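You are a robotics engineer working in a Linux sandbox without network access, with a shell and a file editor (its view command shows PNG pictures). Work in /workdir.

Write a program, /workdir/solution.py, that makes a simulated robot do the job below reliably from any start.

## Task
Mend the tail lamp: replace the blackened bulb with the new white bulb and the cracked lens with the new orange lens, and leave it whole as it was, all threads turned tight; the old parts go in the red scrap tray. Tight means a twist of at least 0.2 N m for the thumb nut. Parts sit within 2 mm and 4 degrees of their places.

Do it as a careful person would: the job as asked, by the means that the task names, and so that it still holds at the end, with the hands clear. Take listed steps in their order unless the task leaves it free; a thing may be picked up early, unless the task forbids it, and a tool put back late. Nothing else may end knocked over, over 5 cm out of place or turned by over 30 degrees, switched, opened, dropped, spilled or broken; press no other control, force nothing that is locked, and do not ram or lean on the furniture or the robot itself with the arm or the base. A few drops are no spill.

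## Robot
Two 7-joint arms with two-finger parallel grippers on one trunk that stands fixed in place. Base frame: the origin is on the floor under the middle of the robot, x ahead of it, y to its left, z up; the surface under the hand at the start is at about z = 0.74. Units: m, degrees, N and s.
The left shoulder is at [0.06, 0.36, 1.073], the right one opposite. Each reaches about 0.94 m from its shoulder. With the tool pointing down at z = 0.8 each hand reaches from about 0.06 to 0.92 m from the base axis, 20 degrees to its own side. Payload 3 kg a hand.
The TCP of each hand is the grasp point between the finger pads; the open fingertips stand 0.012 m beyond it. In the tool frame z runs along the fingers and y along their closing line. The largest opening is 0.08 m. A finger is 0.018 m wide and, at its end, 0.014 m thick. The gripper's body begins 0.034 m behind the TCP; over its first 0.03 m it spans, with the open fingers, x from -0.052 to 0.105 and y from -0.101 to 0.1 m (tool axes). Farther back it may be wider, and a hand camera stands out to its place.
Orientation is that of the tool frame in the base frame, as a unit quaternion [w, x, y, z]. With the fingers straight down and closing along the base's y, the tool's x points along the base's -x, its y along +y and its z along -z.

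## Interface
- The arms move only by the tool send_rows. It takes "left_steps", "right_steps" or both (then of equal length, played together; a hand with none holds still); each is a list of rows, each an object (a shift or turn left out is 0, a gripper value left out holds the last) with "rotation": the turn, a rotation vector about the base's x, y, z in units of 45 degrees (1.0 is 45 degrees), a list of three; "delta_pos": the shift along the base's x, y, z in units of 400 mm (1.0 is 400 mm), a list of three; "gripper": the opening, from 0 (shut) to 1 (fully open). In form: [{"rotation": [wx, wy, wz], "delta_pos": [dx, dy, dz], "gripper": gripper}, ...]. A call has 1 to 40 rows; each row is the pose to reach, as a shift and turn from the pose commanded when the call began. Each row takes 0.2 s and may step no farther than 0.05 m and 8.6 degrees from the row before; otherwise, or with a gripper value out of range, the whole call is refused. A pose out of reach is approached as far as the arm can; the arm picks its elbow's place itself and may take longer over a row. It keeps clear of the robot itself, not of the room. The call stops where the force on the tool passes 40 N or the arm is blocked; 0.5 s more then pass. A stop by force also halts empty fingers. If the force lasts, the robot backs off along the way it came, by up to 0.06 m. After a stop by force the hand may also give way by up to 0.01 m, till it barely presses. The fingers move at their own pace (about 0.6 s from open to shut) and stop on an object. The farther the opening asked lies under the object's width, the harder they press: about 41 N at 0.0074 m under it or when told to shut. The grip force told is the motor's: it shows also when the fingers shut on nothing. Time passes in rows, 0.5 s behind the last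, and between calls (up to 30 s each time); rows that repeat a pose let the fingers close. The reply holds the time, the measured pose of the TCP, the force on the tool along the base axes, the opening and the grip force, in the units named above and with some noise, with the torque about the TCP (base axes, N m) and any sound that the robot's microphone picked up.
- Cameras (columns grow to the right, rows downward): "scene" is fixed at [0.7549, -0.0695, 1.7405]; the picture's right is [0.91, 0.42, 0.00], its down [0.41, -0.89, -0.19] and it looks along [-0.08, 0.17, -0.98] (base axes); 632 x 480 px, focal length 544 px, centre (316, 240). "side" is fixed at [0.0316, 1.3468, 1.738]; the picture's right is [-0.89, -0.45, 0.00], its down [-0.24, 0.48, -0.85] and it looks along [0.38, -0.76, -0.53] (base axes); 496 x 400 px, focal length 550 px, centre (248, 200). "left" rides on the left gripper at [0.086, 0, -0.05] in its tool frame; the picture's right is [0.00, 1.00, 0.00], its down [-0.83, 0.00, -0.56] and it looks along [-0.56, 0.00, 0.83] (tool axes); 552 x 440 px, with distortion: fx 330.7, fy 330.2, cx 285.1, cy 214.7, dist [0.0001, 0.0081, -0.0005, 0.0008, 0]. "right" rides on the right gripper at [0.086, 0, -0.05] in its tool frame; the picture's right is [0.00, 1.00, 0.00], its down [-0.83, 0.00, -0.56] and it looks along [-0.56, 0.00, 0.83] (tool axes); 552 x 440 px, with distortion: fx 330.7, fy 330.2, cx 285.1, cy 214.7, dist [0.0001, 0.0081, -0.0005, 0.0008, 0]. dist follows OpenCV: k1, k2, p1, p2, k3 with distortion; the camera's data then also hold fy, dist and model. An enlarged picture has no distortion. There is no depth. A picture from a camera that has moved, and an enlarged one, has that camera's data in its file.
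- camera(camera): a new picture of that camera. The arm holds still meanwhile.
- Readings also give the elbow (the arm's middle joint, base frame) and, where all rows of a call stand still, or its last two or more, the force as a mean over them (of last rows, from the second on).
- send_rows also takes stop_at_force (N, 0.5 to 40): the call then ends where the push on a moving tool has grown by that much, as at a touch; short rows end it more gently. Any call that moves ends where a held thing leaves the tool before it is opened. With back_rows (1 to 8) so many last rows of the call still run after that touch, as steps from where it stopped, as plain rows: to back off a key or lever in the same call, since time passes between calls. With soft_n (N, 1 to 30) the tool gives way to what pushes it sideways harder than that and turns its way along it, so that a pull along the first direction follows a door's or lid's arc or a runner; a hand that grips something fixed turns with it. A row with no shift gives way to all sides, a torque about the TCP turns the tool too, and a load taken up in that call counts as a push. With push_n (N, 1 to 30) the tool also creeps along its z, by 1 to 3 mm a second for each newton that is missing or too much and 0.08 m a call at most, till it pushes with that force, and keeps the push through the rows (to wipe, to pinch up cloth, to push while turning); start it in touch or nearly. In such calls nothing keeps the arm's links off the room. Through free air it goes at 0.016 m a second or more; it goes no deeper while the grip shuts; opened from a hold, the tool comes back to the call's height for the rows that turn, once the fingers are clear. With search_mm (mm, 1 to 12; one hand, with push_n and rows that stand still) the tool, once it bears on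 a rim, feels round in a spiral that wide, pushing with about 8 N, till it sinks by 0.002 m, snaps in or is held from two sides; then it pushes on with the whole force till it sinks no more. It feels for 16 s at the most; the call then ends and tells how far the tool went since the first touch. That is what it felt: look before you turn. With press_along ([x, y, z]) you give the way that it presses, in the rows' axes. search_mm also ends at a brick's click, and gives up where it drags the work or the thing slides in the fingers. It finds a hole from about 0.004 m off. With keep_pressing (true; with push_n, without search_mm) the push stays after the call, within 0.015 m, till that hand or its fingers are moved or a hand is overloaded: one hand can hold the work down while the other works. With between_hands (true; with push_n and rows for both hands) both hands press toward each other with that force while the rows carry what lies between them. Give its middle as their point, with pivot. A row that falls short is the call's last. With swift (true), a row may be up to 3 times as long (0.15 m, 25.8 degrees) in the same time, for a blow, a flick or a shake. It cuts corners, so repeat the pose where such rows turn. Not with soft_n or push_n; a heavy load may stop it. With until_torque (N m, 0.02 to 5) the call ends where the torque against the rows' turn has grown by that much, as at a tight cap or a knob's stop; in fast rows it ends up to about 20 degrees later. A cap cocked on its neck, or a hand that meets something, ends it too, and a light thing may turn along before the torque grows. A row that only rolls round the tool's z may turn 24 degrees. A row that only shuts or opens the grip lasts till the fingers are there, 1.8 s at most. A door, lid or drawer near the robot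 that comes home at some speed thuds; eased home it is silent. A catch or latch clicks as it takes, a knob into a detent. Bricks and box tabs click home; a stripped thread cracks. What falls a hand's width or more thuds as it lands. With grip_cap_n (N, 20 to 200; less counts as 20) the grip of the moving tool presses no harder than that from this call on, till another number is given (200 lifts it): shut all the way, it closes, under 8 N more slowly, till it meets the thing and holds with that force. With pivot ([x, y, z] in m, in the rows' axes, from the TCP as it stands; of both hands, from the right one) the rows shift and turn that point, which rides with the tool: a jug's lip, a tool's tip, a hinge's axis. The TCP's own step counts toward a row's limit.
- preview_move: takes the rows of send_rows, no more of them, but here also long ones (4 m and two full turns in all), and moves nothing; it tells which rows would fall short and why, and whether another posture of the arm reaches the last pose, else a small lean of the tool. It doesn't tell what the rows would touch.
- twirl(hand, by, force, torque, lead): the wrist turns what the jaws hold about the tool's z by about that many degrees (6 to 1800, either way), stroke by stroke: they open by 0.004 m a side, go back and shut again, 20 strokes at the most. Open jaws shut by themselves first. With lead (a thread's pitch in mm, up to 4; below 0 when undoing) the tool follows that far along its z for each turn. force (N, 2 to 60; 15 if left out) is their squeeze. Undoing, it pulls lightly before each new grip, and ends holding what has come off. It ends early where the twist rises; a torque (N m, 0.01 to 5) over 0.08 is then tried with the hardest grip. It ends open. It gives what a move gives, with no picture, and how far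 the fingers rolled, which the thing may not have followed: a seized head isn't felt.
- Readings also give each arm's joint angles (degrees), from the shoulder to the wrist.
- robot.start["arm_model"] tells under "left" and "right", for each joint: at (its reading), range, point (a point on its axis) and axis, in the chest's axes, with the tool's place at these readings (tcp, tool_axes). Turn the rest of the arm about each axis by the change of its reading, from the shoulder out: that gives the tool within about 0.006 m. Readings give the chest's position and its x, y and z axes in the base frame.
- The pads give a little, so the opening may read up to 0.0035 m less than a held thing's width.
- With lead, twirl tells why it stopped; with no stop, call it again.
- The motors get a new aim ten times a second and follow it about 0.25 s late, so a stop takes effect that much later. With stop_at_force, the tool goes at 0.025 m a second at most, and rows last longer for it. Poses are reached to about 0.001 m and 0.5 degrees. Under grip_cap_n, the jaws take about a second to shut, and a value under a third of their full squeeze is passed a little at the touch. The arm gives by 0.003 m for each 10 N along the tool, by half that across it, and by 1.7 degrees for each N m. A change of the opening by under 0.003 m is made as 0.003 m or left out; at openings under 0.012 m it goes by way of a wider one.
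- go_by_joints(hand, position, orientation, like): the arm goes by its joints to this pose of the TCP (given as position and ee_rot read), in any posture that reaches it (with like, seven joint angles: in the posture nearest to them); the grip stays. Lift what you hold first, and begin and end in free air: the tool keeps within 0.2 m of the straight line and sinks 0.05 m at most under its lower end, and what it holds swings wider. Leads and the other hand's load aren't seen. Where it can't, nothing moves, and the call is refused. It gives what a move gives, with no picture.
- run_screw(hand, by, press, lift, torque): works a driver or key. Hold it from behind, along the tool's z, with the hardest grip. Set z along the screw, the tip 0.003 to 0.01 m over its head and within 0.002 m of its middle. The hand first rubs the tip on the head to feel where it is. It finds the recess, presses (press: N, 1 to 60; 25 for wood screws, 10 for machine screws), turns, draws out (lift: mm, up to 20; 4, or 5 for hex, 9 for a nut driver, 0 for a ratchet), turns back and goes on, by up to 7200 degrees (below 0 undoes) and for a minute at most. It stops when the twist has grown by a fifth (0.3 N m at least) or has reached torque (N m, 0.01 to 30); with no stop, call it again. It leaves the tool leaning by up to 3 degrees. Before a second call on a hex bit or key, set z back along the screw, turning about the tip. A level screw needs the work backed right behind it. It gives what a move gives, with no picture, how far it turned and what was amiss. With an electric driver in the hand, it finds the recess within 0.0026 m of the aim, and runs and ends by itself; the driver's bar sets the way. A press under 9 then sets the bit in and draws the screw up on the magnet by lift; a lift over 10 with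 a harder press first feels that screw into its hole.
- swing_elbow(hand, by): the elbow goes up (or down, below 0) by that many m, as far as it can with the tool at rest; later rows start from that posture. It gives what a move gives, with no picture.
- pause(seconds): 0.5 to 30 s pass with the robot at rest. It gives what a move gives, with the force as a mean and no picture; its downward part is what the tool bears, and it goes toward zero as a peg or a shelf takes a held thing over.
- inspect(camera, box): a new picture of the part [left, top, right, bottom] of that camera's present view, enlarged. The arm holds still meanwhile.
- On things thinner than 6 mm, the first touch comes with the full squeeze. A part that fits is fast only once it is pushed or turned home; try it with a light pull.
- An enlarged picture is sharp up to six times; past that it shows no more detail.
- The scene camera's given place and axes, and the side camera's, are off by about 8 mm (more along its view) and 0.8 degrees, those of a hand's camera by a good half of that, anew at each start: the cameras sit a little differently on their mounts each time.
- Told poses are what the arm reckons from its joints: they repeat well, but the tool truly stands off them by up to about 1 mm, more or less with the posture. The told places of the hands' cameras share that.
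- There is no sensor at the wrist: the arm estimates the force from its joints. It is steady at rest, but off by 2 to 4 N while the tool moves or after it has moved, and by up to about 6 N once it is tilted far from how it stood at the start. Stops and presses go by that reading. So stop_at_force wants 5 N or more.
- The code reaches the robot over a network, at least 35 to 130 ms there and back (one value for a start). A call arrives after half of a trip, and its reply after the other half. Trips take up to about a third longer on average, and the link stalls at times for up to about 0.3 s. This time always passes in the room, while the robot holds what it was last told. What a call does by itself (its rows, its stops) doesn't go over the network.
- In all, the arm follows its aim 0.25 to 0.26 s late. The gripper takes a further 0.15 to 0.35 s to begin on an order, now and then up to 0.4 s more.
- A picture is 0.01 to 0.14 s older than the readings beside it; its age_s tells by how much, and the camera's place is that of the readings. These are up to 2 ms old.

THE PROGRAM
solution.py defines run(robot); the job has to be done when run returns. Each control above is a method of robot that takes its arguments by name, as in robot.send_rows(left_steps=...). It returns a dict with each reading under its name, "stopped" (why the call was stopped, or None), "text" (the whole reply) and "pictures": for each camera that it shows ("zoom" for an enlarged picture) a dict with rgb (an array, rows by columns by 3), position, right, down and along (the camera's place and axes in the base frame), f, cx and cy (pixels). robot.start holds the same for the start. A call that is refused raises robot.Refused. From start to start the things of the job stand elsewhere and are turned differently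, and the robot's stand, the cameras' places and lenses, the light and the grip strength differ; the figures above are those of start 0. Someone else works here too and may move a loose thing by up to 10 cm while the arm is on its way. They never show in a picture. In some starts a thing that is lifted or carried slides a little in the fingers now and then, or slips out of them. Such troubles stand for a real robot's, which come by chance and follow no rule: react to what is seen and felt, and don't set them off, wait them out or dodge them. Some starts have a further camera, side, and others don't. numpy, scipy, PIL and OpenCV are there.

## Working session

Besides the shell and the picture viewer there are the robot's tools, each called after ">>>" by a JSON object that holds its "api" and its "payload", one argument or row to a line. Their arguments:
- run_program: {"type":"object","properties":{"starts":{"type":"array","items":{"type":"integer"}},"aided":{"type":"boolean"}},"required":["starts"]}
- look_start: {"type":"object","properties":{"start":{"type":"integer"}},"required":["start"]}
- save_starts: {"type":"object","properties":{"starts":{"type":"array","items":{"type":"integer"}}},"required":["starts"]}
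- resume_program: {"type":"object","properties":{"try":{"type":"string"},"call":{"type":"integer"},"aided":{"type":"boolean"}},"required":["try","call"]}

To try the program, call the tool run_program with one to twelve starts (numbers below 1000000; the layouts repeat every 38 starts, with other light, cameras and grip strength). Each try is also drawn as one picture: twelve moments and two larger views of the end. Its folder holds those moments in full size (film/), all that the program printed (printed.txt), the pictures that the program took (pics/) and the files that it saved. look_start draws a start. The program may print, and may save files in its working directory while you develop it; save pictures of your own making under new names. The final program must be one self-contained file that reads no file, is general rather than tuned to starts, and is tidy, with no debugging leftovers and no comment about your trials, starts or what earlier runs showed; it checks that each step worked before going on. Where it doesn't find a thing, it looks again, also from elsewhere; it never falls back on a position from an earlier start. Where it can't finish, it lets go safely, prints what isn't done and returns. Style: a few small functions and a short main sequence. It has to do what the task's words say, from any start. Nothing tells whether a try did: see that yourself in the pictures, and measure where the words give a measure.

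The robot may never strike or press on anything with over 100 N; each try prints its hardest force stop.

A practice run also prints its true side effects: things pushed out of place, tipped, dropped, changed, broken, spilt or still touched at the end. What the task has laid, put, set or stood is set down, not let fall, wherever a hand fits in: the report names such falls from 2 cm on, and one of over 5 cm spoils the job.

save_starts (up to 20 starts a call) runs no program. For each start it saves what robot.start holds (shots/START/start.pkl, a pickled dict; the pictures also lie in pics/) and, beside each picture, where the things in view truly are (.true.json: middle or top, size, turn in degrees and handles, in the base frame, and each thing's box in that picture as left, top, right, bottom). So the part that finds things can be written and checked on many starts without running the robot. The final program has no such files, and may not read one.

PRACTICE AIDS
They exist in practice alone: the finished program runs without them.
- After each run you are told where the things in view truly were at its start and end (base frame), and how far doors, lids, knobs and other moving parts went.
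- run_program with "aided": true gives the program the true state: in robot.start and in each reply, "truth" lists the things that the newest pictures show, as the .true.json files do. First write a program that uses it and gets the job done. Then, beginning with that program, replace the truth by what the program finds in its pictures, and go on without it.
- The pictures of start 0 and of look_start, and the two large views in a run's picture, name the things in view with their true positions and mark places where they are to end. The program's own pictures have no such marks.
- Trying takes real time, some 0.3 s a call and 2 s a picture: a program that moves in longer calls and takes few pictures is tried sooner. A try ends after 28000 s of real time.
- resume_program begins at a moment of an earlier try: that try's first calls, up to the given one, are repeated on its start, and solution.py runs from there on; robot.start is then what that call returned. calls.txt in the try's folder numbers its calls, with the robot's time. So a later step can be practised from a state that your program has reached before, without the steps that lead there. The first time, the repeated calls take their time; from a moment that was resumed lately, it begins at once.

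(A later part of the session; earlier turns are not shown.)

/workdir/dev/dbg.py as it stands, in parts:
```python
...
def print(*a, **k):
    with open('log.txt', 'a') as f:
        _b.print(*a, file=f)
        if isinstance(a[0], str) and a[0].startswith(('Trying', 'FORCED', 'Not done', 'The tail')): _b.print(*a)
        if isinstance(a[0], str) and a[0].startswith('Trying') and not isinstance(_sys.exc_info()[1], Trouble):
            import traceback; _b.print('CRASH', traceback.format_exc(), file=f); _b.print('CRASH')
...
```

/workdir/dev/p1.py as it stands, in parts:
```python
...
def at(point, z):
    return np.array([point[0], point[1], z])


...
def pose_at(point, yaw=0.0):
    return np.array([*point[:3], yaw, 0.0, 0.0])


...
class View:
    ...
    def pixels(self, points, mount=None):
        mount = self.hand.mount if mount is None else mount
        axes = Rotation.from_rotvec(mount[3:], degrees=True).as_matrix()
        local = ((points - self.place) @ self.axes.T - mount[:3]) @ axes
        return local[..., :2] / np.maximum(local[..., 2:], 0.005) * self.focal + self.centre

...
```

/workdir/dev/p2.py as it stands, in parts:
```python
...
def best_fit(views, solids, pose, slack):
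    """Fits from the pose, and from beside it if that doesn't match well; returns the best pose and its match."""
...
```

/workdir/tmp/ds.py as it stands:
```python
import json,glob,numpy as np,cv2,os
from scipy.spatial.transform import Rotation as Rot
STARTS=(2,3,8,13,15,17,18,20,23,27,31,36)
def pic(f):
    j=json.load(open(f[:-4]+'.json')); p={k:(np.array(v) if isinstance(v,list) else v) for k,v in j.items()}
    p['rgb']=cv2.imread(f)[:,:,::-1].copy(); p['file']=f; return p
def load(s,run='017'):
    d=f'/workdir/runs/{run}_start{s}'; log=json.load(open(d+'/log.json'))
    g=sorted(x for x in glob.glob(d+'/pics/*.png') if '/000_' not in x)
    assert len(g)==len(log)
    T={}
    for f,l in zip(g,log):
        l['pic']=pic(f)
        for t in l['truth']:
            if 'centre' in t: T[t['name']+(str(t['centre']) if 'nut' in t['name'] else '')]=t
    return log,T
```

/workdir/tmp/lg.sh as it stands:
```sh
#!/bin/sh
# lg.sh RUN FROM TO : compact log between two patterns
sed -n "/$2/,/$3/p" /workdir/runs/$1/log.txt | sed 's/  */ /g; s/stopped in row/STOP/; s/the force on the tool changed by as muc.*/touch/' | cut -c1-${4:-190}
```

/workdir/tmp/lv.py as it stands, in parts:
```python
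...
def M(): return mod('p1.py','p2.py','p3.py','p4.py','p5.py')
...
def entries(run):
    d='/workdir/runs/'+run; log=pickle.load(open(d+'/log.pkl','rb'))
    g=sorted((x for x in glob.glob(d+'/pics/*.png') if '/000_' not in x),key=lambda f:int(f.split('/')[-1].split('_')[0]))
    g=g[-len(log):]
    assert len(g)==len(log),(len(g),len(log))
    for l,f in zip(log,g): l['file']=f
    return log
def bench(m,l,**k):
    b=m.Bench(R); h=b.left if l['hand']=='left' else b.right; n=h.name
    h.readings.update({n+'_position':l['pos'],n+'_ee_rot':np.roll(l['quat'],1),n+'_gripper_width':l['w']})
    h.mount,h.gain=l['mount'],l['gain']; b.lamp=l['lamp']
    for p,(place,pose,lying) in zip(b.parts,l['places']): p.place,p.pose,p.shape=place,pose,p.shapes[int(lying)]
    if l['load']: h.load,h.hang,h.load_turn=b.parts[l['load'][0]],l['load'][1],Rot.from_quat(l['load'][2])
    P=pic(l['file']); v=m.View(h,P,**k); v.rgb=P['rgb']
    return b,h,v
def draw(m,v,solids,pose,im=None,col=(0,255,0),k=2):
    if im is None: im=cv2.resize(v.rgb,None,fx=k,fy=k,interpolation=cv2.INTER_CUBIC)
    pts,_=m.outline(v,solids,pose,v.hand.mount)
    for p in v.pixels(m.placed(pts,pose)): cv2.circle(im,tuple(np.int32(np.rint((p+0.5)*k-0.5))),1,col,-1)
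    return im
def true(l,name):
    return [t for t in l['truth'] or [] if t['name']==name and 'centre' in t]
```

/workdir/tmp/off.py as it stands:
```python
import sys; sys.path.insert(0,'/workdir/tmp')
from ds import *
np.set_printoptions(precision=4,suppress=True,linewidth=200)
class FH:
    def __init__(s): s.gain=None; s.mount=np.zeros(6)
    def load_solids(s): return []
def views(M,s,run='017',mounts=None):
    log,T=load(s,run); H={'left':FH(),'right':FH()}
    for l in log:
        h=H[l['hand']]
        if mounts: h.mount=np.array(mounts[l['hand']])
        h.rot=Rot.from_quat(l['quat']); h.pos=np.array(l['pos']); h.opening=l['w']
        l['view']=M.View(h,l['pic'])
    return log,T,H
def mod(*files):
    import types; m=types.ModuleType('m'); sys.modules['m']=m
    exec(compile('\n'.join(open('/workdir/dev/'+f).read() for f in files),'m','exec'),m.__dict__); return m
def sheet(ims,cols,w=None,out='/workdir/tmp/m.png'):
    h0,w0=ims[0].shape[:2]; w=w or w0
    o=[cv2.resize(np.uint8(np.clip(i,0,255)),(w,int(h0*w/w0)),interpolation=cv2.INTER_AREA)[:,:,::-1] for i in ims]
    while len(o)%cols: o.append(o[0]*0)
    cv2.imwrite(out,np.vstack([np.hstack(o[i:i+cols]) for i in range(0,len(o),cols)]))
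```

View /workdir/tmp/v.png

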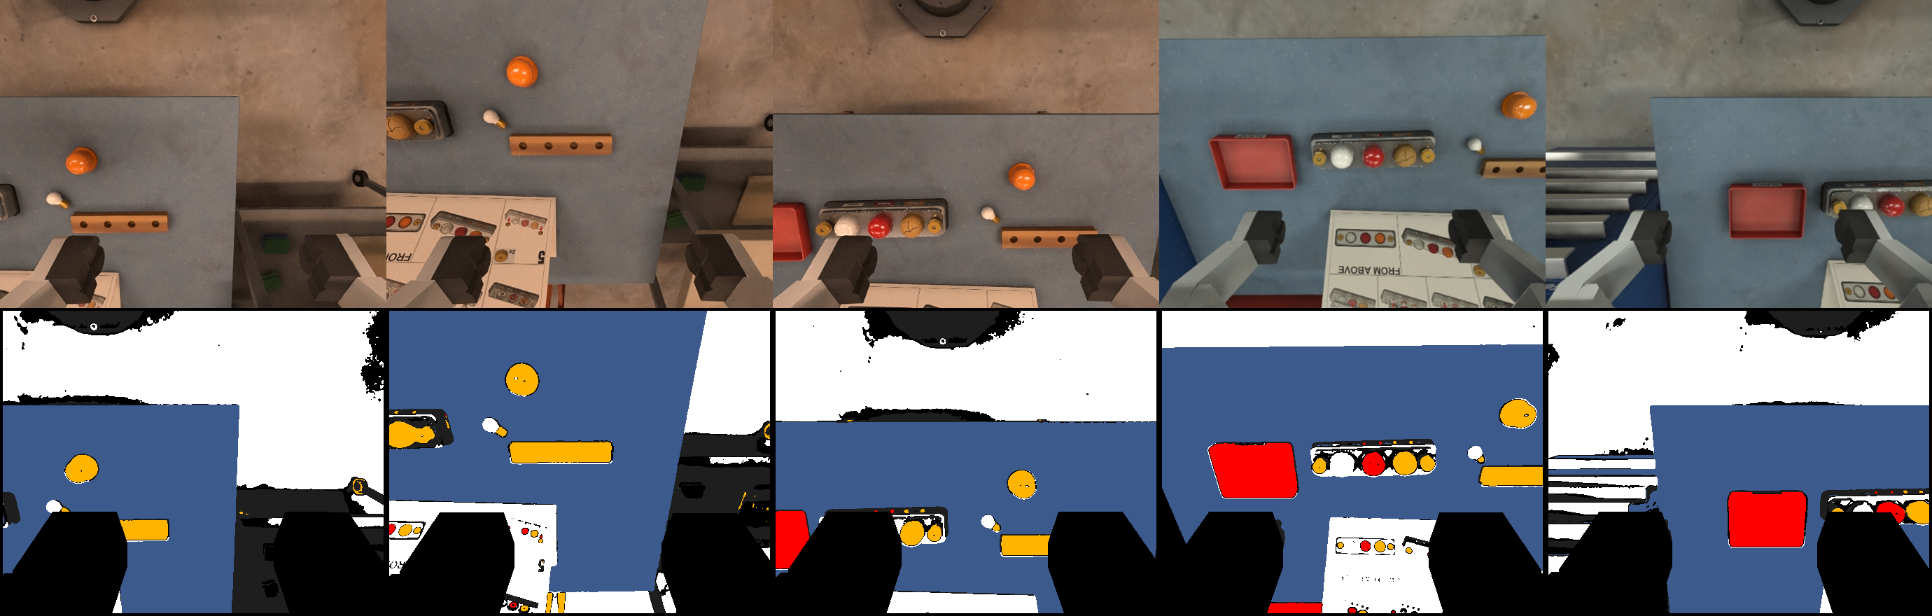

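```bash
cd /workdir && tmp/lg.sh 034_start26 "fit_lens" "Trying" 200 | head -40; echo ------; tmp/lg.sh 034_start25 "screw_on" "stay in one" 200 | head -60
```

```text
===== 615.3 #274 fit_lens []
 616.8 #276 fit track lamp [ 0.6653 -0.0602 0.74 ] [-474.1 0. 0. ] m 0.94 moved [0.3 0.3 0. ] ('ERR', [1.3, -0.2], 0.766, -114.0, 0) 
 616.8 plan reach_for [0.6013 0.2937 0.765 ] -474.1 0
 620.1 #278 fit measure new lens [0.6288 0.3488 0.74 ] [0. 0. 0.] m 0.91 moved [3.5 1.6 0. ] ('ERR', [1.8, -1.2], 0.76, -90.0, 0) 
 620.1 plan reach_for [0.6288 0.3488 0.765 ] -534.1 0
 622.6 #280 fit measure new lens [0.6252 0.3485 0.74 ] [0. 0. 0.] m 0.50 moved [ 0.9 -0.3 0. ] ('ERR', [-1.8, -1.5], 0.76, -90.0, 0) 
 622.6 #280 fit measure new lens [0.6252 0.3484 0.74 ] [0. 0. 0.] m 0.52 moved [ 1. -1.1 0. ] ('ERR', [-1.8, -1.6], 0.76, -90.0, 0) 
 628.9 #283 fit measure new lens [0.6288 0.3491 0.74 ] [0. 0. 0.] m 0.70 moved [ 9.4 -2.2 0. ] ('ERR', [1.8, -0.9], 0.76, -90.0, 0) 
 628.9 plan reach_for [0.6288 0.3491 0.765 ] -534.1 0
 635.4 #286 fit measure new lens [0.6255 0.3485 0.74 ] [0. 0. 0.] m 0.51 moved [2.7 2.5 0. ] ('ERR', [-1.5, -1.5], 0.76, -90.0, 0) 
 635.4 #286 fit measure new lens [0.6255 0.3486 0.74 ] [0. 0. 0.] m 0.50 moved [ 1.7 -0.5 0. ] ('ERR', [-1.5, -1.4], 0.76, -90.0, 0) 
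 641.8 #289 fit measure new lens [0.6287 0.3491 0.74 ] [0. 0. 0.] m 0.67 moved [ 6.5 -0.9 0. ] ('ERR', [1.7, -0.9], 0.76, -90.0, 0) 
 641.8 plan reach_for [0.6287 0.3491 0.765 ] -534.1 0
 648.1 #292 fit measure new lens [0.6252 0.3483 0.74 ] [0. 0. 0.] m 0.50 moved [ 5.4 -0.8 0. ] ('ERR', [-1.8, -1.7], 0.76, -90.0, 0) 
 648.1 #292 fit measure new lens [0.6252 0.3483 0.74 ] [0. 0. 0.] m 0.50 moved [0.4 3.2 0. ] ('ERR', [-1.8, -1.7], 0.76, -90.0, 0) 
 654.4 #295 fit measure new lens [0.6285 0.3488 0.74 ] [0. 0. 0.] m 0.67 moved [ 9.2 -2.8 0. ] ('ERR', [1.5, -1.2], 0.76, -90.0, 0) 
Trying to fit the new lens: the new lens doesn't stay in one place
------
===== 633.3 #306 screw_on ['thumb nut']
 634.6 #308 fit track lamp [0.6369 0.0761 0.74 ] [261.3 0. 0. ] m 0.82 moved [-1.1 -0. 0. ] ('ERR', [-2.1, 0.1], 0.766, -99.0, 0) 
 634.6 plan reach_for [0.5856 0.2644 0.7545] 291.3 0
 636.9 #310 fit measure thumb nut [0.5847 0.2651 0.74 ] [0. 0. 0.] m 0.92 moved [-2. 2.7 0. ] ('ERR', [-1.3, 0.1], 0.747, -76.0, 0) 
 641.7 #314 l go<lower [0.585 0.2647 0.7566] [-68.7 -0. ] F [0.6, -0.1, 1.5] Tz -0.03 w 0.0418 j3 2 
 644.3 #316 l grip<clasp<take [0.5835 0.2651 0.7541] [-68.7 -0. ] F [0.3, 0.3, 1.2] Tz -0.05 w 0.0246 j3 2 
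 645.1 #317 l shift<pick<fetch [0.5842 0.2652 0.7792] [-68.5 0.1] F [0.3, 0.1, -1.2] Tz -0.06 w 0.0192 j3 2 
 645.5 #318 l travel<offer [0.5843 0.2653 0.782 ] [-68.5 0.1] F [0.8, 0.0, -0.6] Tz -0.14 w 0.0123 j3 2 STOP 1 (left hand): the held thing left the tool; the comman 
Trying to screw a thumb nut tight: the thumb nut slipped out of the fingers
 646.3 #319 r grip<let_go<free_hands [ 0.4003 -0.4199 1.0397] [0. 0.1] F [-1.4, -2.1, 0.0] Tz -0.11 w 0.08 j3 -6 
 647.4 #320 l grip<let_go<free_hands [0.5843 0.2653 0.782 ] [-68.5 0.1] F [1.1, 0.1, -0.4] Tz -0.05 w 0.016 j3 2 
 648.4 #321 l shift<back_off<free_hands [0.584 0.2653 0.8266] [-68.5 0.1] F [1.0, -0.5, -0.6] Tz -0.12 w 0.016 j3 3 
 650.5 #323 fit measure thumb nut [0.5939 0.2668 0.74 ] [0. 0. 0.] m 0.58 moved [5.6 0.5 0. ] ('ERR', [2.9, 0.8], 0.75, -88.0, 43) 
 653.6 #325 fit track lamp [0.637 0.0756 0.74 ] [261.3 0. 0. ] m 0.83 moved [ 0.1 -0.4 0. ] ('ERR', [-2.0, -0.4], 0.766, -99.0, 0) 
 653.6 plan reach_for [0.5939 0.2668 0.7545] 281.3 0
 655.7 #327 fit measure thumb nut [0.5922 0.2641 0.74 ] [0. 0. 0.] m 0.50 moved [1.2 3.3 0. ] ('ERR', [1.2, -1.9], 0.75, -88.0, 43) 
 655.7 #327 fit measure thumb nut [0.5922 0.2642 0.74 ] [0. 0. 0.] m 0.50 moved [0.3 2.3 0. ] ('ERR', [1.2, -1.8], 0.75, -88.0, 43) 
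 658.5 #329 fit measure thumb nut [0.5939 0.267 0.74 ] [0. 0. 0.] m 0.56 moved [ 5. -0.8 0. ] ('ERR', [2.9, 1.0], 0.75, -88.0, 43) 
 658.5 plan reach_for [0.5939 0.267 0.7545] 281.3 0
 661.3 #331 fit measure thumb nut [0.5922 0.2646 0.74 ] [0. 0. 0.] m 0.50 moved [1.2 3.6 0. ] ('ERR', [1.2, -1.4], 0.75, -88.0, 43) 
 661.3 #331 fit measure thumb nut [0.592 0.2648 0.74 ] [0. 0. 0.] m 0.50 moved [0.5 1.8 0. ] ('ERR', [1.0, -1.2], 0.75, -88.0, 43) 
 663.9 #333 fit measure thumb nut [0.5936 0.2674 0.74 ] [0. 0. 0.] m 0.52 moved [ 4.6 -0.6 0. ] ('ERR', [2.6, 1.4], 0.75, -88.0, 43) 
 663.9 #333 fit measure thumb nut [0.5936 0.2674 0.74 ] [0. 0. 0.] m 0.52 moved [ 4.6 -0.6 0. ] ('ERR', [2.6, 1.4], 0.75, -88.0, 43) 
 666.9 #335 fit measure thumb nut [0.5913 0.266 0.74 ] [0. 0. 0.] m 0.92 moved [-0.6 -0.6 0. ] ('ERR', [0.3, -0.0], 0.75, -88.0, 43) 
 666.9 plan reach_for [0.5913 0.266 0.7545] 291.3 0
 668.8 #337 fit measure thumb nut [0.5931 0.2643 0.74 ] [0. 0. 0.] m 0.48 moved [1.8 1.4 0. ] ('ERR', [2.1, -1.7], 0.75, -88.0, 43) 
 668.8 #337 fit measure thumb nut [0.5931 0.2642 0.74 ] [0. 0. 0.] m 0.52 moved [2.8 2.2 0. ] ('ERR', [2.1, -1.8], 0.75, -88.0, 43) 
 671.1 #339 fit measure thumb nut [0.5936 0.2671 0.74 ] [0. 0. 0.] m 0.56 moved [4.3 0.2 0. ] ('ERR', [2.6, 1.1], 0.75, -88.0, 43) 
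 671.1 plan reach_for [0.5936 0.2671 0.7545] 291.3 0
 673.4 #341 fit measure thumb nut [0.5924 0.2648 0.74 ] [0. 0. 0.] m 0.42 moved [0.8 1.6 0. ] ('ERR', [1.4, -1.2], 0.75, -88.0, 43) 
 673.4 #341 fit measure thumb nut [0.5929 0.2643 0.74 ] [0. 0. 0.] m 0.46 moved [0.3 2.7 0. ] ('ERR', [1.9, -1.7], 0.75, -88.0, 43) 
 675.6 #343 fit measure thumb nut [0.5936 0.2671 0.74 ] [0. 0. 0.] m 0.64 moved [ 5. -1.1 0. ] ('ERR', [2.6, 1.1], 0.75, -88.0, 43) 
Trying to screw a thumb nut tight: the thumb nut doesn't stay in one place
```

```bash
cd /workdir && tmp/lg.sh 034_start23 "scrap \['blackened" "has fallen" 200 | head -50; echo ------; tmp/lg.sh 034_start25 "scrap \['blackened" "=====.*fit_bulb" 200 | head -40
```

```text
===== 504.3 #206 scrap ['blackened bulb']
 508.8 #209 by joints left [-31.8, -37.2, 21.3, 156.3, 14.9, 59.8, -22.3] -> [-4.9, -35.1, -5.0, 156.8, -3.3, 58.0, -7.2] None
 514.1 #211 fit measure scrap tray [ 0.7706 -0.1058 0.74 ] [90.3 0. 0. ] m 0.93 moved [-1.9 0.7 0. ] ('ERR', [0.6, -0.8], 0.755, -90.0, 0) 
 517.5 #213 fit track lamp [0.6336 0.1034 0.74 ] [-433.1 0. 0. ] m 0.84 moved [1.5 0.6 0. ] ('ERR', [0.6, -0.6], 0.766, -73.0, 0) 
 517.5 plan reach_for [0.6156 0.1627 0.783 ] -253.1 0.0
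 519.3 #215 fit track lamp [0.634 0.1036 0.74 ] [-433. 0. 0.] m 0.80 moved [0.4 0.2 0. ] ('ERR', [1.0, -0.4], 0.766, -73.0, 0) 
 522.0 #216 r go<lower [0.6158 0.1634 0.7851] [106.7 0.2] F [0.7, 0.3, 1.5] Tz -0.02 w 0.0414 j3 21 
 524.6 #218 r grip<clasp<take [0.6157 0.1631 0.7826] [107.2 0.3] F [0.2, 1.3, 1.1] Tz -0.03 w 0.0241 j3 21 
 526.4 #219 r shift<pick<scrap [0.6161 0.1627 0.8024] [107.2 0.3] F [0.0, -0.6, 0.3] Tz -0.04 w 0.0241 j3 22 
 527.2 #220 r shift<pick<scrap [0.6158 0.1627 0.8272] [107.2 0. ] F [0.4, -0.8, -0.1] Tz 0.05 w 0.0241 j3 22 
 527.2 plan set_down [ 0.7624 -0.068 0.7806] 90.3 0.0
 532.1 #222 r go<set_down [ 0.7623 -0.0682 0.7886] [90.3 -0.1] F [0.8, -0.6, 1.5] Tz -0.01 w 0.0241 j3 17 
 534.3 #223 r shift<touch_down<set_down [ 0.763 -0.0682 0.7792] [90.3 -0.1] F [0.3, -1.0, 2.3] Tz -0.04 w 0.0241 j3 16 STOP 8 (right hand): touch
 535.5 #224 r grip<let_go<set_down [ 0.763 -0.0682 0.7791] [90.3 -0.1] F [0.3, -0.9, 2.0] Tz -0.03 w 0.04 j3 16 
 536.7 #225 r shift<back_off<set_down [ 0.7627 -0.0686 0.8244] [90.3 0.1] F [-0.8, -0.8, 0.4] Tz 0.03 w 0.04 j3 17 
 539.4 #227 fit measure scrap tray [ 0.7697 -0.1057 0.74 ] [90.3 0. 0. ] m 0.94 moved [-1.8 0.5 0. ] ('ERR', [-0.3, -0.7], 0.755, -90.0, 0) 
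Trying to scrap the blackened bulb: the blackened bulb isn't in the tray
 540.3 #228 r grip<let_go<free_hands [ 0.7183 -0.1242 0.95 ] [19.7 0.2] F [0.1, -1.1, 1.9] Tz -0.08 w 0.0799 j3 7 
 541.1 #229 l grip<let_go<free_hands [0.3998 0.42 1.0404] [-0.1 0.3] F [0.4, 0.2, -0.5] Tz -0.19 w 0.0799 j3 -5 
 541.9 #231 fit measure scrap tray [ 0.7702 -0.1057 0.74 ] [90.3 0. 0. ] m 0.94 moved [-2.8 1.3 0. ] ('ERR', [0.2, -0.7], 0.755, -90.0, 0) 
 543.1 #233 fit measure blackened bulb [ 0.6415 -0.0205 0.771 ] [0. 0. 0.] m 0.38 moved [0.5 8. 0. ] ('ERR', [-121.5, 47.5], 0.766, -90.0, 0) 
 546.1 #235 fit measure blackened bulb [ 0.6639 -0.0405 0.771 ] [0. 0. 0.] m 0.22 moved [-4.1 3. 0. ] ('ERR', [-99.1, 27.5], 0.766, -90.0, 0) 
 567.2 #249 fit measure blackened bulb [0.5768 0.2332 0.771 ] [0. 0. 0.] m 0.24 moved [0.8 4.2 0. ] ('ERR', [-186.2, 301.2], 0.766, -90.0, 0) 
 567.2 #249 fit measure blackened bulb [0.881 0.7121 0.771 ] [0. 0. 0.] m 0.08 moved [3.6 0.8 0. ] ('ERR', [118.0, 780.1], 0.766, -90.0, 0) 
 567.2 #249 fit measure blackened bulb [ 0.7248 -0.3565 0.771 ] [0. 0. 0.] m 0.38 moved [-1.2 2.5 0. ] ('ERR', [-38.2, -288.5], 0.766, -90.0, 0) 
 567.2 #249 fit measure blackened bulb [ 0.6875 -0.3458 0.771 ] [0. 0. 0.] m 0.46 moved [0.5 4.2 0. ] ('ERR', [-75.5, -277.8], 0.766, -90.0, 0) 
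Trying to scrap the blackened bulb: the blackened bulb has fallen and isn't to be seen
------
===== 428.9 #160 scrap ['blackened bulb']
 433.6 #163 by joints left [-27.5, -36.5, 17.0, 156.6, 12.1, 59.0, -19.7] -> [-4.4, -34.9, -5.6, 156.7, -3.5, 57.9, -7.1] None
 438.3 #165 fit measure scrap tray [ 0.7203 -0.1549 0.74 ] [90. 0. 0.] m 0.96 moved [-3.2 0.8 0. ] ('ERR', [0.3, 0.1], 0.755, -90.0, 0) 
 440.8 #167 fit track lamp [0.6403 0.0763 0.74 ] [261.3 0. 0. ] m 0.82 moved [1.7 0.5 0. ] ('ERR', [0.3, 0.3], 0.766, -99.0, 0) 
 440.8 plan reach_for [0.6496 0.1376 0.783 ] 441.3 0.0
 442.8 #169 fit track lamp [0.64 0.0762 0.74 ] [261.4 0. 0. ] m 0.89 moved [-0.3 -0.2 0. ] ('ERR', [-0.0, 0.2], 0.766, -99.0, 0) 
 447.6 #173 r go<lower [0.649 0.1371 0.7858] [81.6 -0.4] F [-1.1, -1.9, -0.2] Tz 0.05 w 0.0418 j3 5 
 449.9 #175 r grip<clasp<take [0.6492 0.1377 0.7826] [81.1 0.1] F [-1.3, -2.3, -0.7] Tz 0.03 w 0.0242 j3 5 
 451.6 #176 r shift<pick<scrap [0.6492 0.1378 0.8025] [81.1 0.1] F [-0.7, -1.4, -2.9] Tz -0.06 w 0.0242 j3 5 
 452.3 #177 r shift<pick<scrap [0.6486 0.1375 0.8264] [81.1 -0. ] F [-0.2, -0.2, -0.5] Tz 0.08 w 0.0242 j3 6 
 452.3 plan set_down [ 0.7283 -0.1097 0.7806] 90.0 0.0
 457.1 #179 r go<set_down [ 0.7284 -0.1095 0.7888] [90. -0.] F [-0.7, -1.1, -1.2] Tz 0.16 w 0.0242 j3 4 
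 459.3 #180 r shift<touch_down<set_down [ 0.7283 -0.1093 0.779 ] [90. -0.] F [1.0, -0.4, -0.1] Tz 0.05 w 0.0242 j3 4 STOP 8 (right hand): touch
 460.2 #181 r grip<let_go<set_down [ 0.7282 -0.1093 0.779 ] [90. -0.] F [1.1, -0.4, -0.3] Tz 0.04 w 0.0402 j3 4 
 461.2 #182 r shift<back_off<set_down [ 0.7288 -0.1098 0.8236] [90. -0.1] F [0.6, 0.3, -2.0] Tz -0.12 w 0.0402 j3 5 
 463.8 #184 fit measure scrap tray [ 0.7194 -0.1553 0.74 ] [89.9 0. 0. ] m 0.97 moved [-2.8 0.1 0. ] ('ERR', [-0.6, -0.3], 0.755, -90.0, 0) 
Trying to scrap the blackened bulb: the blackened bulb isn't in the tray
 464.6 #185 r grip<let_go<free_hands [ 0.6674 -0.1701 0.9505] [17.4 0.2] F [0.3, 0.2, -2.1] Tz 0.06 w 0.08 j3 -7 
 465.3 #186 l grip<let_go<free_hands [0.3999 0.4201 1.0399] [0.1 0.2] F [0.2, 0.3, 1.6] Tz 0.01 w 0.08 j3 -5 
 466.2 #188 fit measure scrap tray [ 0.72 -0.1552 0.74 ] [89.9 0. 0. ] m 0.96 moved [-3.3 0.6 0. ] ('ERR', [0.0, -0.2], 0.755, -90.0, 0) 
===== 466.2 #188 fit_bulb []
```

```bash
cd /workdir && cat > tmp/a2.py <<'E'
from lv import *
m=M()
ims=[]
def crop(im,v,p,k=2,r=110):
    c=np.int32((v.pixels(np.array(p))+0.5)*k); im=np.pad(im,((r,r),(r,r),(0,0))); return im[c[1]:c[1]+2*r,c[0]:c[0]+2*r]
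def masks(v):
    o=np.zeros_like(v.rgb)+np.uint8([0,120,0])
    for c,col in dict(table=(60,90,140),red=(255,0,0),pale=(255,255,255),warm=(255,180,0),dark=(30,30,30)).items(): o[v.colours[c]]=col
    return cv2.resize(o,None,fx=2,fy=2,interpolation=0)
for run,n,name,idx in (('034_start26',280,'orange lens',4),('034_start26',283,'orange lens',4),('034_start25',327,'thumb nut',0),('034_start25',329,'thumb nut',0),('034_start23',227,'blackened bulb',None),('034_start25',184,'blackened bulb',None)):
    l=[l for l in entries(run) if l['n']==n][0]
    b,h,v=bench(m,l)
    ts=true(l,name); t=min(ts,key=lambda t:np.linalg.norm(t['centre']-l['pos']))
    im=cv2.resize(v.rgb,None,fx=2,fy=2,interpolation=cv2.INTER_CUBIC); d=im.copy()
    if idx is not None:
        sh=b.parts[idx].shape
        pose,mt=m.best_fit([v],sh.solids,m.pose_at(m.at(t['centre'],0.74)),[0.004,0.004,0,0,0,0]); print(run,n,mt,pose[:2]-t['centre'][:2])
        draw(m,v,sh.solids,pose,d)
    ims.append(np.vstack([crop(x,v,t['centre']) for x in (im,d,masks(v))]))
cv2.imwrite('/workdir/tmp/v.png',cv2.resize(np.hstack(ims)[...,::-1],None,fx=1.4,fy=1.4))
E
cd tmp && python3 a2.py
```

```text
034_start26 280 0.900990099009901 [ 0.0015 -0.0012]
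034_start26 283 0.7391304347826086 [ 0.0039 -0.0011]
034_start25 327 0.4807692307692308 [ 0.0009 -0.0012]
034_start25 329 0.56 [0.0029 0.0009]
```

View /workdir/tmp/v.png

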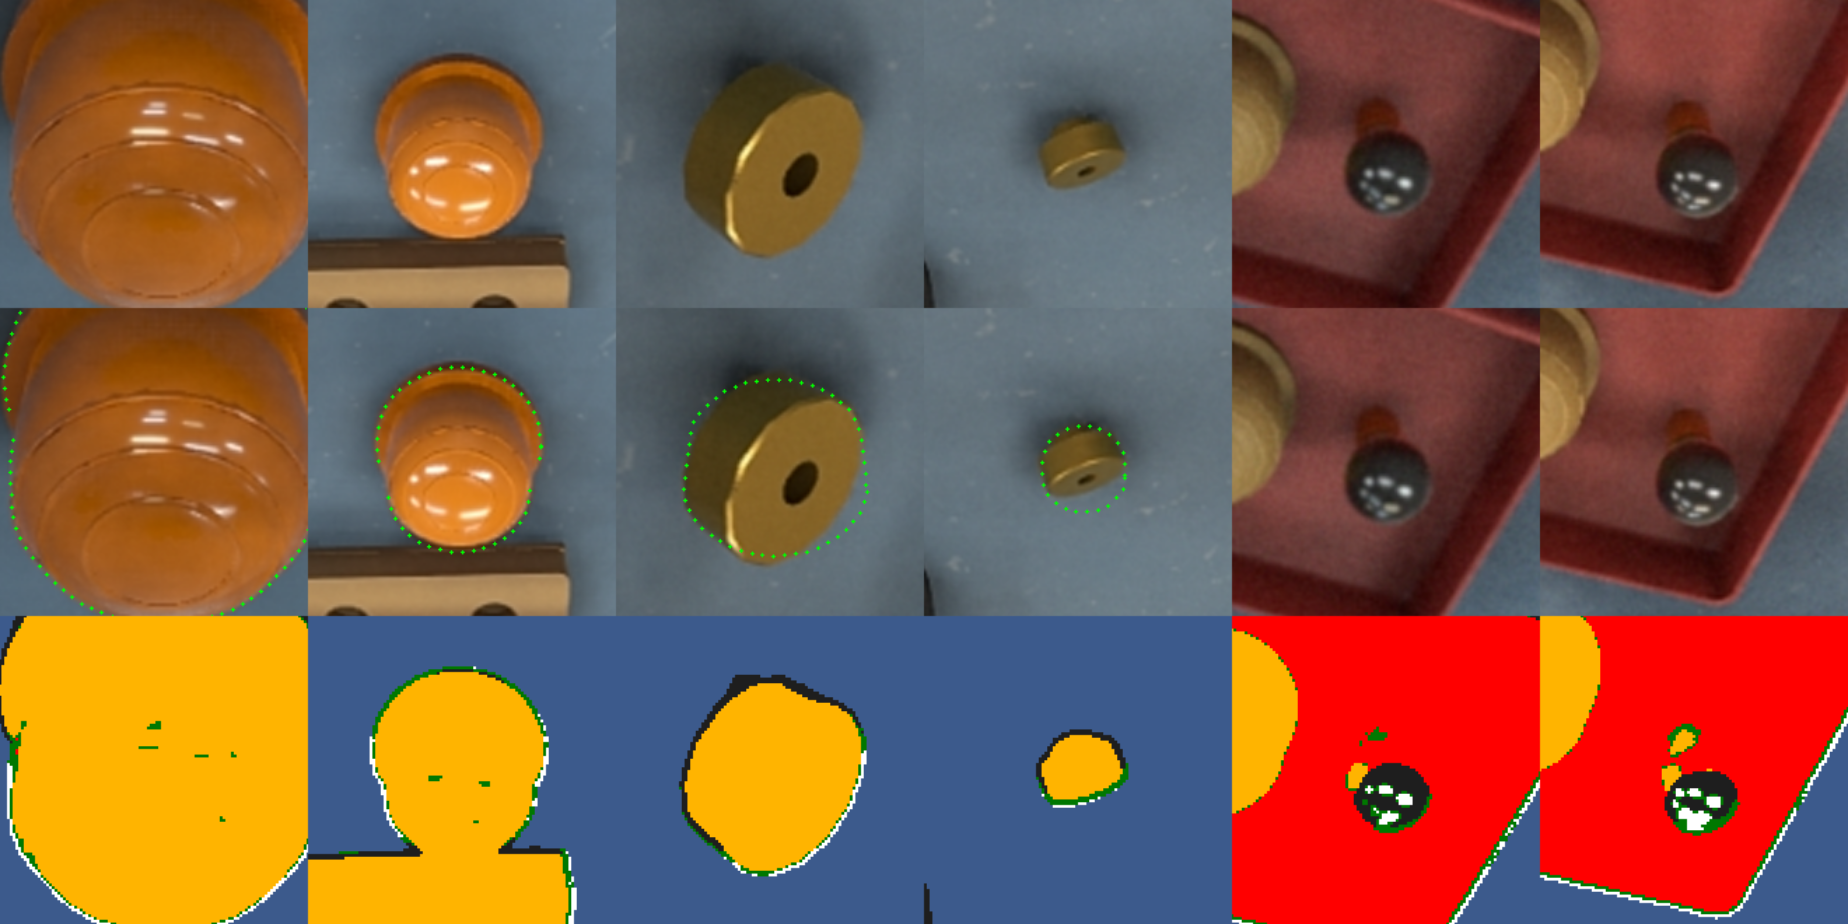

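```bash
cd /workdir && tmp/lg.sh 034_start1 "FORCED" "met something" 210 | head -50; echo ------; tmp/lg.sh 034_start4 "FORCED" "met something" 210 | tail -42
```

```text
FORCED DROP thumb nut 0.03
 209.1 #76 l shift<lifts_freely<unscrew [0.642 0.1922 0.8231] [-106.4 0.2] F [-1.3, -0.4, -1.4] Tz -0.19 w 0.0283 j3 31 
 210.1 #77 l shift<shift [0.6423 0.1923 0.8522] [-106.4 0.2] F [-1.9, -0.3, -0.8] Tz -0.16 w 0.0283 j3 34 
Trying to undo a thumb nut: dropped on purpose
 210.9 #78 r grip<let_go<free_hands [ 0.3999 -0.4199 1.0401] [0.1 0.1] F [0.1, 0.6, -1.5] Tz 0.02 w 0.08 j3 -5 
 212.1 #79 l grip<let_go<free_hands [0.6423 0.1921 0.8525] [-106.4 0.2] F [-1.5, -0.9, -1.0] Tz -0.18 w 0.0443 j3 34 
 213.1 #80 l shift<back_off<free_hands [0.6418 0.1919 0.8979] [-106.4 0.2] F [-1.5, 0.2, -1.6] Tz -0.14 w 0.0443 j3 38 
SEARCHED thumb nut (np.float64(0.921875), array([ 0.642 , 0.1932, 0.7844, -106.403 , -0.1983, -0.1375])) seat [0.6421 0.1928 0.778 ] true [0.643, 0.193, 0.792] -85.0 0
 221.2 #86 fit track lamp [0.6125 0.0915 0.74 ] [-106.1 0. 0. ] m 0.71 moved [0.3 0.4 0. ] ('ERR', [-0.5, 0.5], 0.766, -106.0, 0) 
 221.2 plan reach_for [0.6418 0.1934 0.7925] -106.1 0.0
 222.8 #88 fit track lamp [0.6127 0.0914 0.74 ] [-106.1 0. 0. ] m 0.75 moved [ 0.2 -0.2 0. ] ('ERR', [-0.3, 0.4], 0.766, -106.0, 0) 
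 228.4 #92 l go<lower [0.642 0.1931 0.7949] [-106.1 -0.1] F [-1.9, -1.7, -2.8] Tz 0.16 w 0.0409 j3 30 
 230.2 #94 l grip<unscrew<attempt [0.6421 0.1931 0.7925] [-106.1 -0.2] F [-1.3, -0.9, -3.1] Tz 0.07 w 0.0321 j3 30 
 245.9 #97 l strokes<unscrew<attempt [0.642 0.1938 0.7936] [-146.2 0.2] F [-0.4, -2.6, -0.9] Tz -0.03 w 0.0317 j3 37 
 258.4 #98 l strokes<unscrew<attempt [0.6422 0.1942 0.7941] [-145.9 -0. ] F [-0.3, -0.2, 1.0] Tz -0.04 w 0.0317 j3 38 
 270.8 #99 l strokes<unscrew<attempt [0.6419 0.1937 0.7955] [-146.2 0. ] F [-1.1, -1.3, -1.0] Tz -0.09 w 0.0317 j3 38 
 283.2 #100 l strokes<unscrew<attempt [0.6418 0.1932 0.7963] [-146.2 0.3] F [-0.6, 0.1, -0.9] Tz -0.01 w 0.0317 j3 39 
 295.0 #101 l strokes<unscrew<attempt [0.6417 0.1932 0.7968] [-146.2 0.3] F [-1.3, 0.5, 0.6] Tz 0.01 w 0.0317 j3 39 
 307.4 #102 l strokes<unscrew<attempt [0.6416 0.1933 0.798 ] [-146. 0.2] F [-1.7, -1.2, -0.7] Tz 0.02 w 0.0317 j3 39 
 319.5 #103 l strokes<unscrew<attempt [0.6424 0.1934 0.7984] [-146.2 -0.1] F [-1.9, -0.2, -0.9] Tz -0.07 w 0.0317 j3 39 
 331.5 #104 l strokes<unscrew<attempt [0.6419 0.1932 0.8 ] [-146.2 -0. ] F [-1.9, 0.7, -1.7] Tz -0.1 w 0.0317 j3 40 
 336.8 #108 l grip<clasp<take [0.6418 0.1929 0.7987] [-105.8 0.2] F [0.2, 0.0, 0.2] Tz -0.05 w 0.0 j3 33 
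Trying to undo a thumb nut: the fingers didn't close on the thumb nut
 337.6 #109 r grip<let_go<free_hands [ 0.3999 -0.4202 1.04 ] [0.1 0.1] F [-0.2, -0.5, 0.7] Tz 0.23 w 0.08 j3 -5 
 338.8 #110 l grip<let_go<free_hands [0.6418 0.1929 0.7987] [-105.8 0.2] F [0.2, -0.1, 0.1] Tz -0.05 w 0.016 j3 33 
 339.8 #111 l shift<back_off<free_hands [0.6418 0.1934 0.8428] [-105.8 0.2] F [-1.0, 0.2, -1.3] Tz -0.05 w 0.016 j3 36 
SEARCHED thumb nut (np.float64(0.9836065573770492), array([ 0.6268, 0.1637, 0.7848, -106.1143, -0.1852, -0.2758])) seat [0.6421 0.1932 0.778 ] true [0.627, 0.163, 0.792] 5.0 0
 345.3 plan reach_for [0.6268 0.1637 0.7993] -106.1 0.0
 350.4 #117 l go<lower [0.6277 0.1634 0.8075] [-106.3 0.1] F [0.1, -0.4, -0.9] Tz 0.03 w 0.0409 j3 36 STOP 5 (left hand): touch
Trying to undo a thumb nut: the hand met something on its way to the thumb nut
------
 330.4 #107 l grip<unscrew<attempt [ 0.5589 -0.0163 0.7923] [-78.8 0.1] F [-0.1, -0.2, -0.1] Tz -0.06 w 0.0316 j3 29 
 345.6 #111 l strokes<unscrew<attempt [ 0.5595 -0.0153 0.7934] [-119.3 -0.1] F [-0.4, -1.6, -1.3] Tz -0.17 w 0.0316 j3 36 
 358.4 #112 l strokes<unscrew<attempt [ 0.5593 -0.0157 0.7941] [-119.1 -0.1] F [-0.2, -1.2, -1.1] Tz -0.15 w 0.0318 j3 37 
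 371.1 #113 l strokes<unscrew<attempt [ 0.5594 -0.0162 0.795 ] [-119.3 0.1] F [0.5, -1.1, -0.4] Tz -0.11 w 0.0318 j3 38 
 383.3 #114 l strokes<unscrew<attempt [ 0.559 -0.0157 0.7962] [-119.3 -0.1] F [0.1, -1.2, 0.8] Tz -0.23 w 0.0318 j3 38 
 396.0 #115 l strokes<unscrew<attempt [ 0.5588 -0.0159 0.7967] [-119.5 -0. ] F [0.6, 0.1, -0.1] Tz -0.08 w 0.0316 j3 38 
 408.0 #116 l strokes<unscrew<attempt [ 0.5588 -0.0158 0.7976] [-119.2 -0. ] F [-0.1, -0.3, -0.7] Tz -0.14 w 0.0318 j3 38 
 420.7 #117 l strokes<unscrew<attempt [ 0.5588 -0.0157 0.7987] [-119.3 -0.2] F [0.3, -1.2, 0.2] Tz -0.04 w 0.0318 j3 38 
 433.1 #118 l strokes<unscrew<attempt [ 0.5594 -0.0154 0.7993] [-119.2 0.2] F [0.1, -1.8, 0.0] Tz -0.11 w 0.0324 j3 40 
 437.9 #122 l grip<clasp<take [ 0.559 -0.0159 0.7983] [-78.9 0.2] F [0.1, -1.3, -0.4] Tz -0.21 w 0.0232 j3 33 
 439.2 #123 l shift<lifts_freely<unscrew [ 0.559 -0.0159 0.8023] [-78.9 0.1] F [0.5, -0.5, -1.1] Tz -0.3 w 0.0232 j3 33 
 441.4 #124 l shift<lifts_freely<unscrew [ 0.5593 -0.0161 0.8225] [-78.9 0.1] F [-0.3, -1.0, -2.5] Tz -0.29 w 0.0232 j3 34 
FORCED DROP thumb nut 0.03
 442.9 #125 l shift<lifts_freely<unscrew [ 0.5594 -0.0161 0.8225] [-78.9 0.2] F [-0.2, -1.0, -2.0] Tz -0.3 w 0.0284 j3 34 
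 443.9 #126 l shift<shift [ 0.5589 -0.016 0.8523] [-78.9 0.1] F [0.3, -2.5, 0.0] Tz -0.38 w 0.0284 j3 36 
Trying to undo a thumb nut: dropped on purpose
 444.6 #127 r grip<let_go<free_hands [ 0.3999 -0.4201 1.04 ] [-0. 0.3] F [0.1, 0.1, -0.7] Tz -0.08 w 0.08 j3 -5 
 445.8 #128 l grip<let_go<free_hands [ 0.559 -0.0161 0.8523] [-78.9 0.1] F [0.1, -2.6, 0.0] Tz -0.38 w 0.0442 j3 36 
 446.7 #129 l shift<back_off<free_hands [ 0.5587 -0.0158 0.8967] [-78.9 0.1] F [-0.6, -1.7, -1.0] Tz -0.2 w 0.0442 j3 39 
SEARCHED thumb nut (np.float64(0.9696969696969697), array([ 0.5601, -0.0159, 0.7848, 281.1644, 0.6781, 0.0951])) seat [ 0.5594 -0.0159 0.778 ] true [0.559, -0.016, 0.792] -57.0 0
 454.4 #135 fit track lamp [0.5393 0.0873 0.74 ] [281.7 0. 0. ] m 0.74 moved [ 0.4 -0.8 0. ] ('ERR', [1.3, -0.7], 0.766, -79.0, 0) 
 454.4 plan reach_for [ 0.5608 -0.0165 0.7925] 281.7 0.0
 456.3 #137 fit track lamp [0.5396 0.087 0.74 ] [281.4 0. 0. ] m 0.78 moved [ 0.3 -0.3 0. ] ('ERR', [1.6, -1.0], 0.766, -79.0, 0) 
 461.6 #141 l go<lower [ 0.5605 -0.0173 0.7945] [-78.6 -0.1] F [0.1, -1.8, 1.6] Tz -0.06 w 0.0416 j3 30 
 463.5 #143 l grip<unscrew<attempt [ 0.5605 -0.0173 0.7929] [-78. -0.2] F [0.5, -1.6, 1.3] Tz -0.02 w 0.0316 j3 30 
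 479.3 #147 l strokes<unscrew<attempt [ 0.5607 -0.0171 0.7938] [-118.9 -0.1] F [0.5, -1.5, -0.3] Tz -0.14 w 0.0322 j3 37 
 491.6 #148 l strokes<unscrew<attempt [ 0.5611 -0.0173 0.7949] [-118.8 0. ] F [0.2, 0.0, -0.7] Tz -0.08 w 0.0322 j3 38 
 504.3 #149 l strokes<unscrew<attempt [ 0.5608 -0.0171 0.7956] [-118.6 -0.2] F [0.0, -0.2, 0.0] Tz -0.13 w 0.0322 j3 38 
 516.7 #150 l strokes<unscrew<attempt [ 0.5609 -0.0174 0.7969] [-118.6 -0.2] F [-0.3, -1.4, -1.4] Tz -0.11 w 0.0322 j3 39 
 528.6 #151 l strokes<unscrew<attempt [ 0.5612 -0.0171 0.7971] [-118.8 -0.1] F [0.3, -1.0, -1.4] Tz -0.03 w 0.0322 j3 39 
 540.6 #152 l strokes<unscrew<attempt [ 0.5613 -0.0172 0.7985] [-118.6 -0.2] F [-0.4, -1.3, 0.0] Tz -0.14 w 0.0322 j3 39 
 553.1 #153 l strokes<unscrew<attempt [ 0.5608 -0.0176 0.7996] [-118.7 -0.1] F [0.6, -1.5, 0.1] Tz -0.26 w 0.0322 j3 40 
 566.1 #154 l strokes<unscrew<attempt [ 0.5607 -0.0175 0.8006] [-118.7 -0.1] F [0.0, -1.1, 0.0] Tz -0.05 w 0.0322 j3 40 
 570.6 #157 l grip<clasp<take [ 0.5605 -0.017 0.7986] [-78.6 -0.1] F [-0.2, -1.1, 0.0] Tz -0.22 w 0.0 j3 34 
Trying to undo a thumb nut: the fingers didn't close on the thumb nut
 571.3 #158 r grip<let_go<free_hands [ 0.3999 -0.4201 1.0401] [-0. 0.3] F [-0.3, 1.6, -0.8] Tz -0.06 w 0.08 j3 -5 
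 572.9 #159 l grip<let_go<free_hands [ 0.5605 -0.017 0.7986] [-78.6 -0.1] F [-0.2, -1.1, -0.2] Tz -0.2 w 0.016 j3 34 
 573.9 #160 l shift<back_off<free_hands [ 0.5606 -0.0166 0.844 ] [-78.4 -0.1] F [-0.3, -1.0, -0.1] Tz -0.24 w 0.016 j3 37 
SEARCHED thumb nut (np.float64(1.0), array([ 0.5644, 0.0199, 0.7848, 281.4055, -0.4227, 0.218 ])) seat [ 0.5606 -0.0169 0.778 ] true [0.564, 0.02, 0.792] 24.0 0
 579.2 plan reach_for [0.5644 0.0199 0.7993] 281.4 0.0
 585.9 #169 l go<lower [0.5646 0.0194 0.8141] [-78.4 -0.3] F [-0.4, -0.1, 0.5] Tz 0.04 w 0.0436 j3 36 STOP 5 (left hand): touch
Trying to undo a thumb nut: the hand met something on its way to the thumb nut
```

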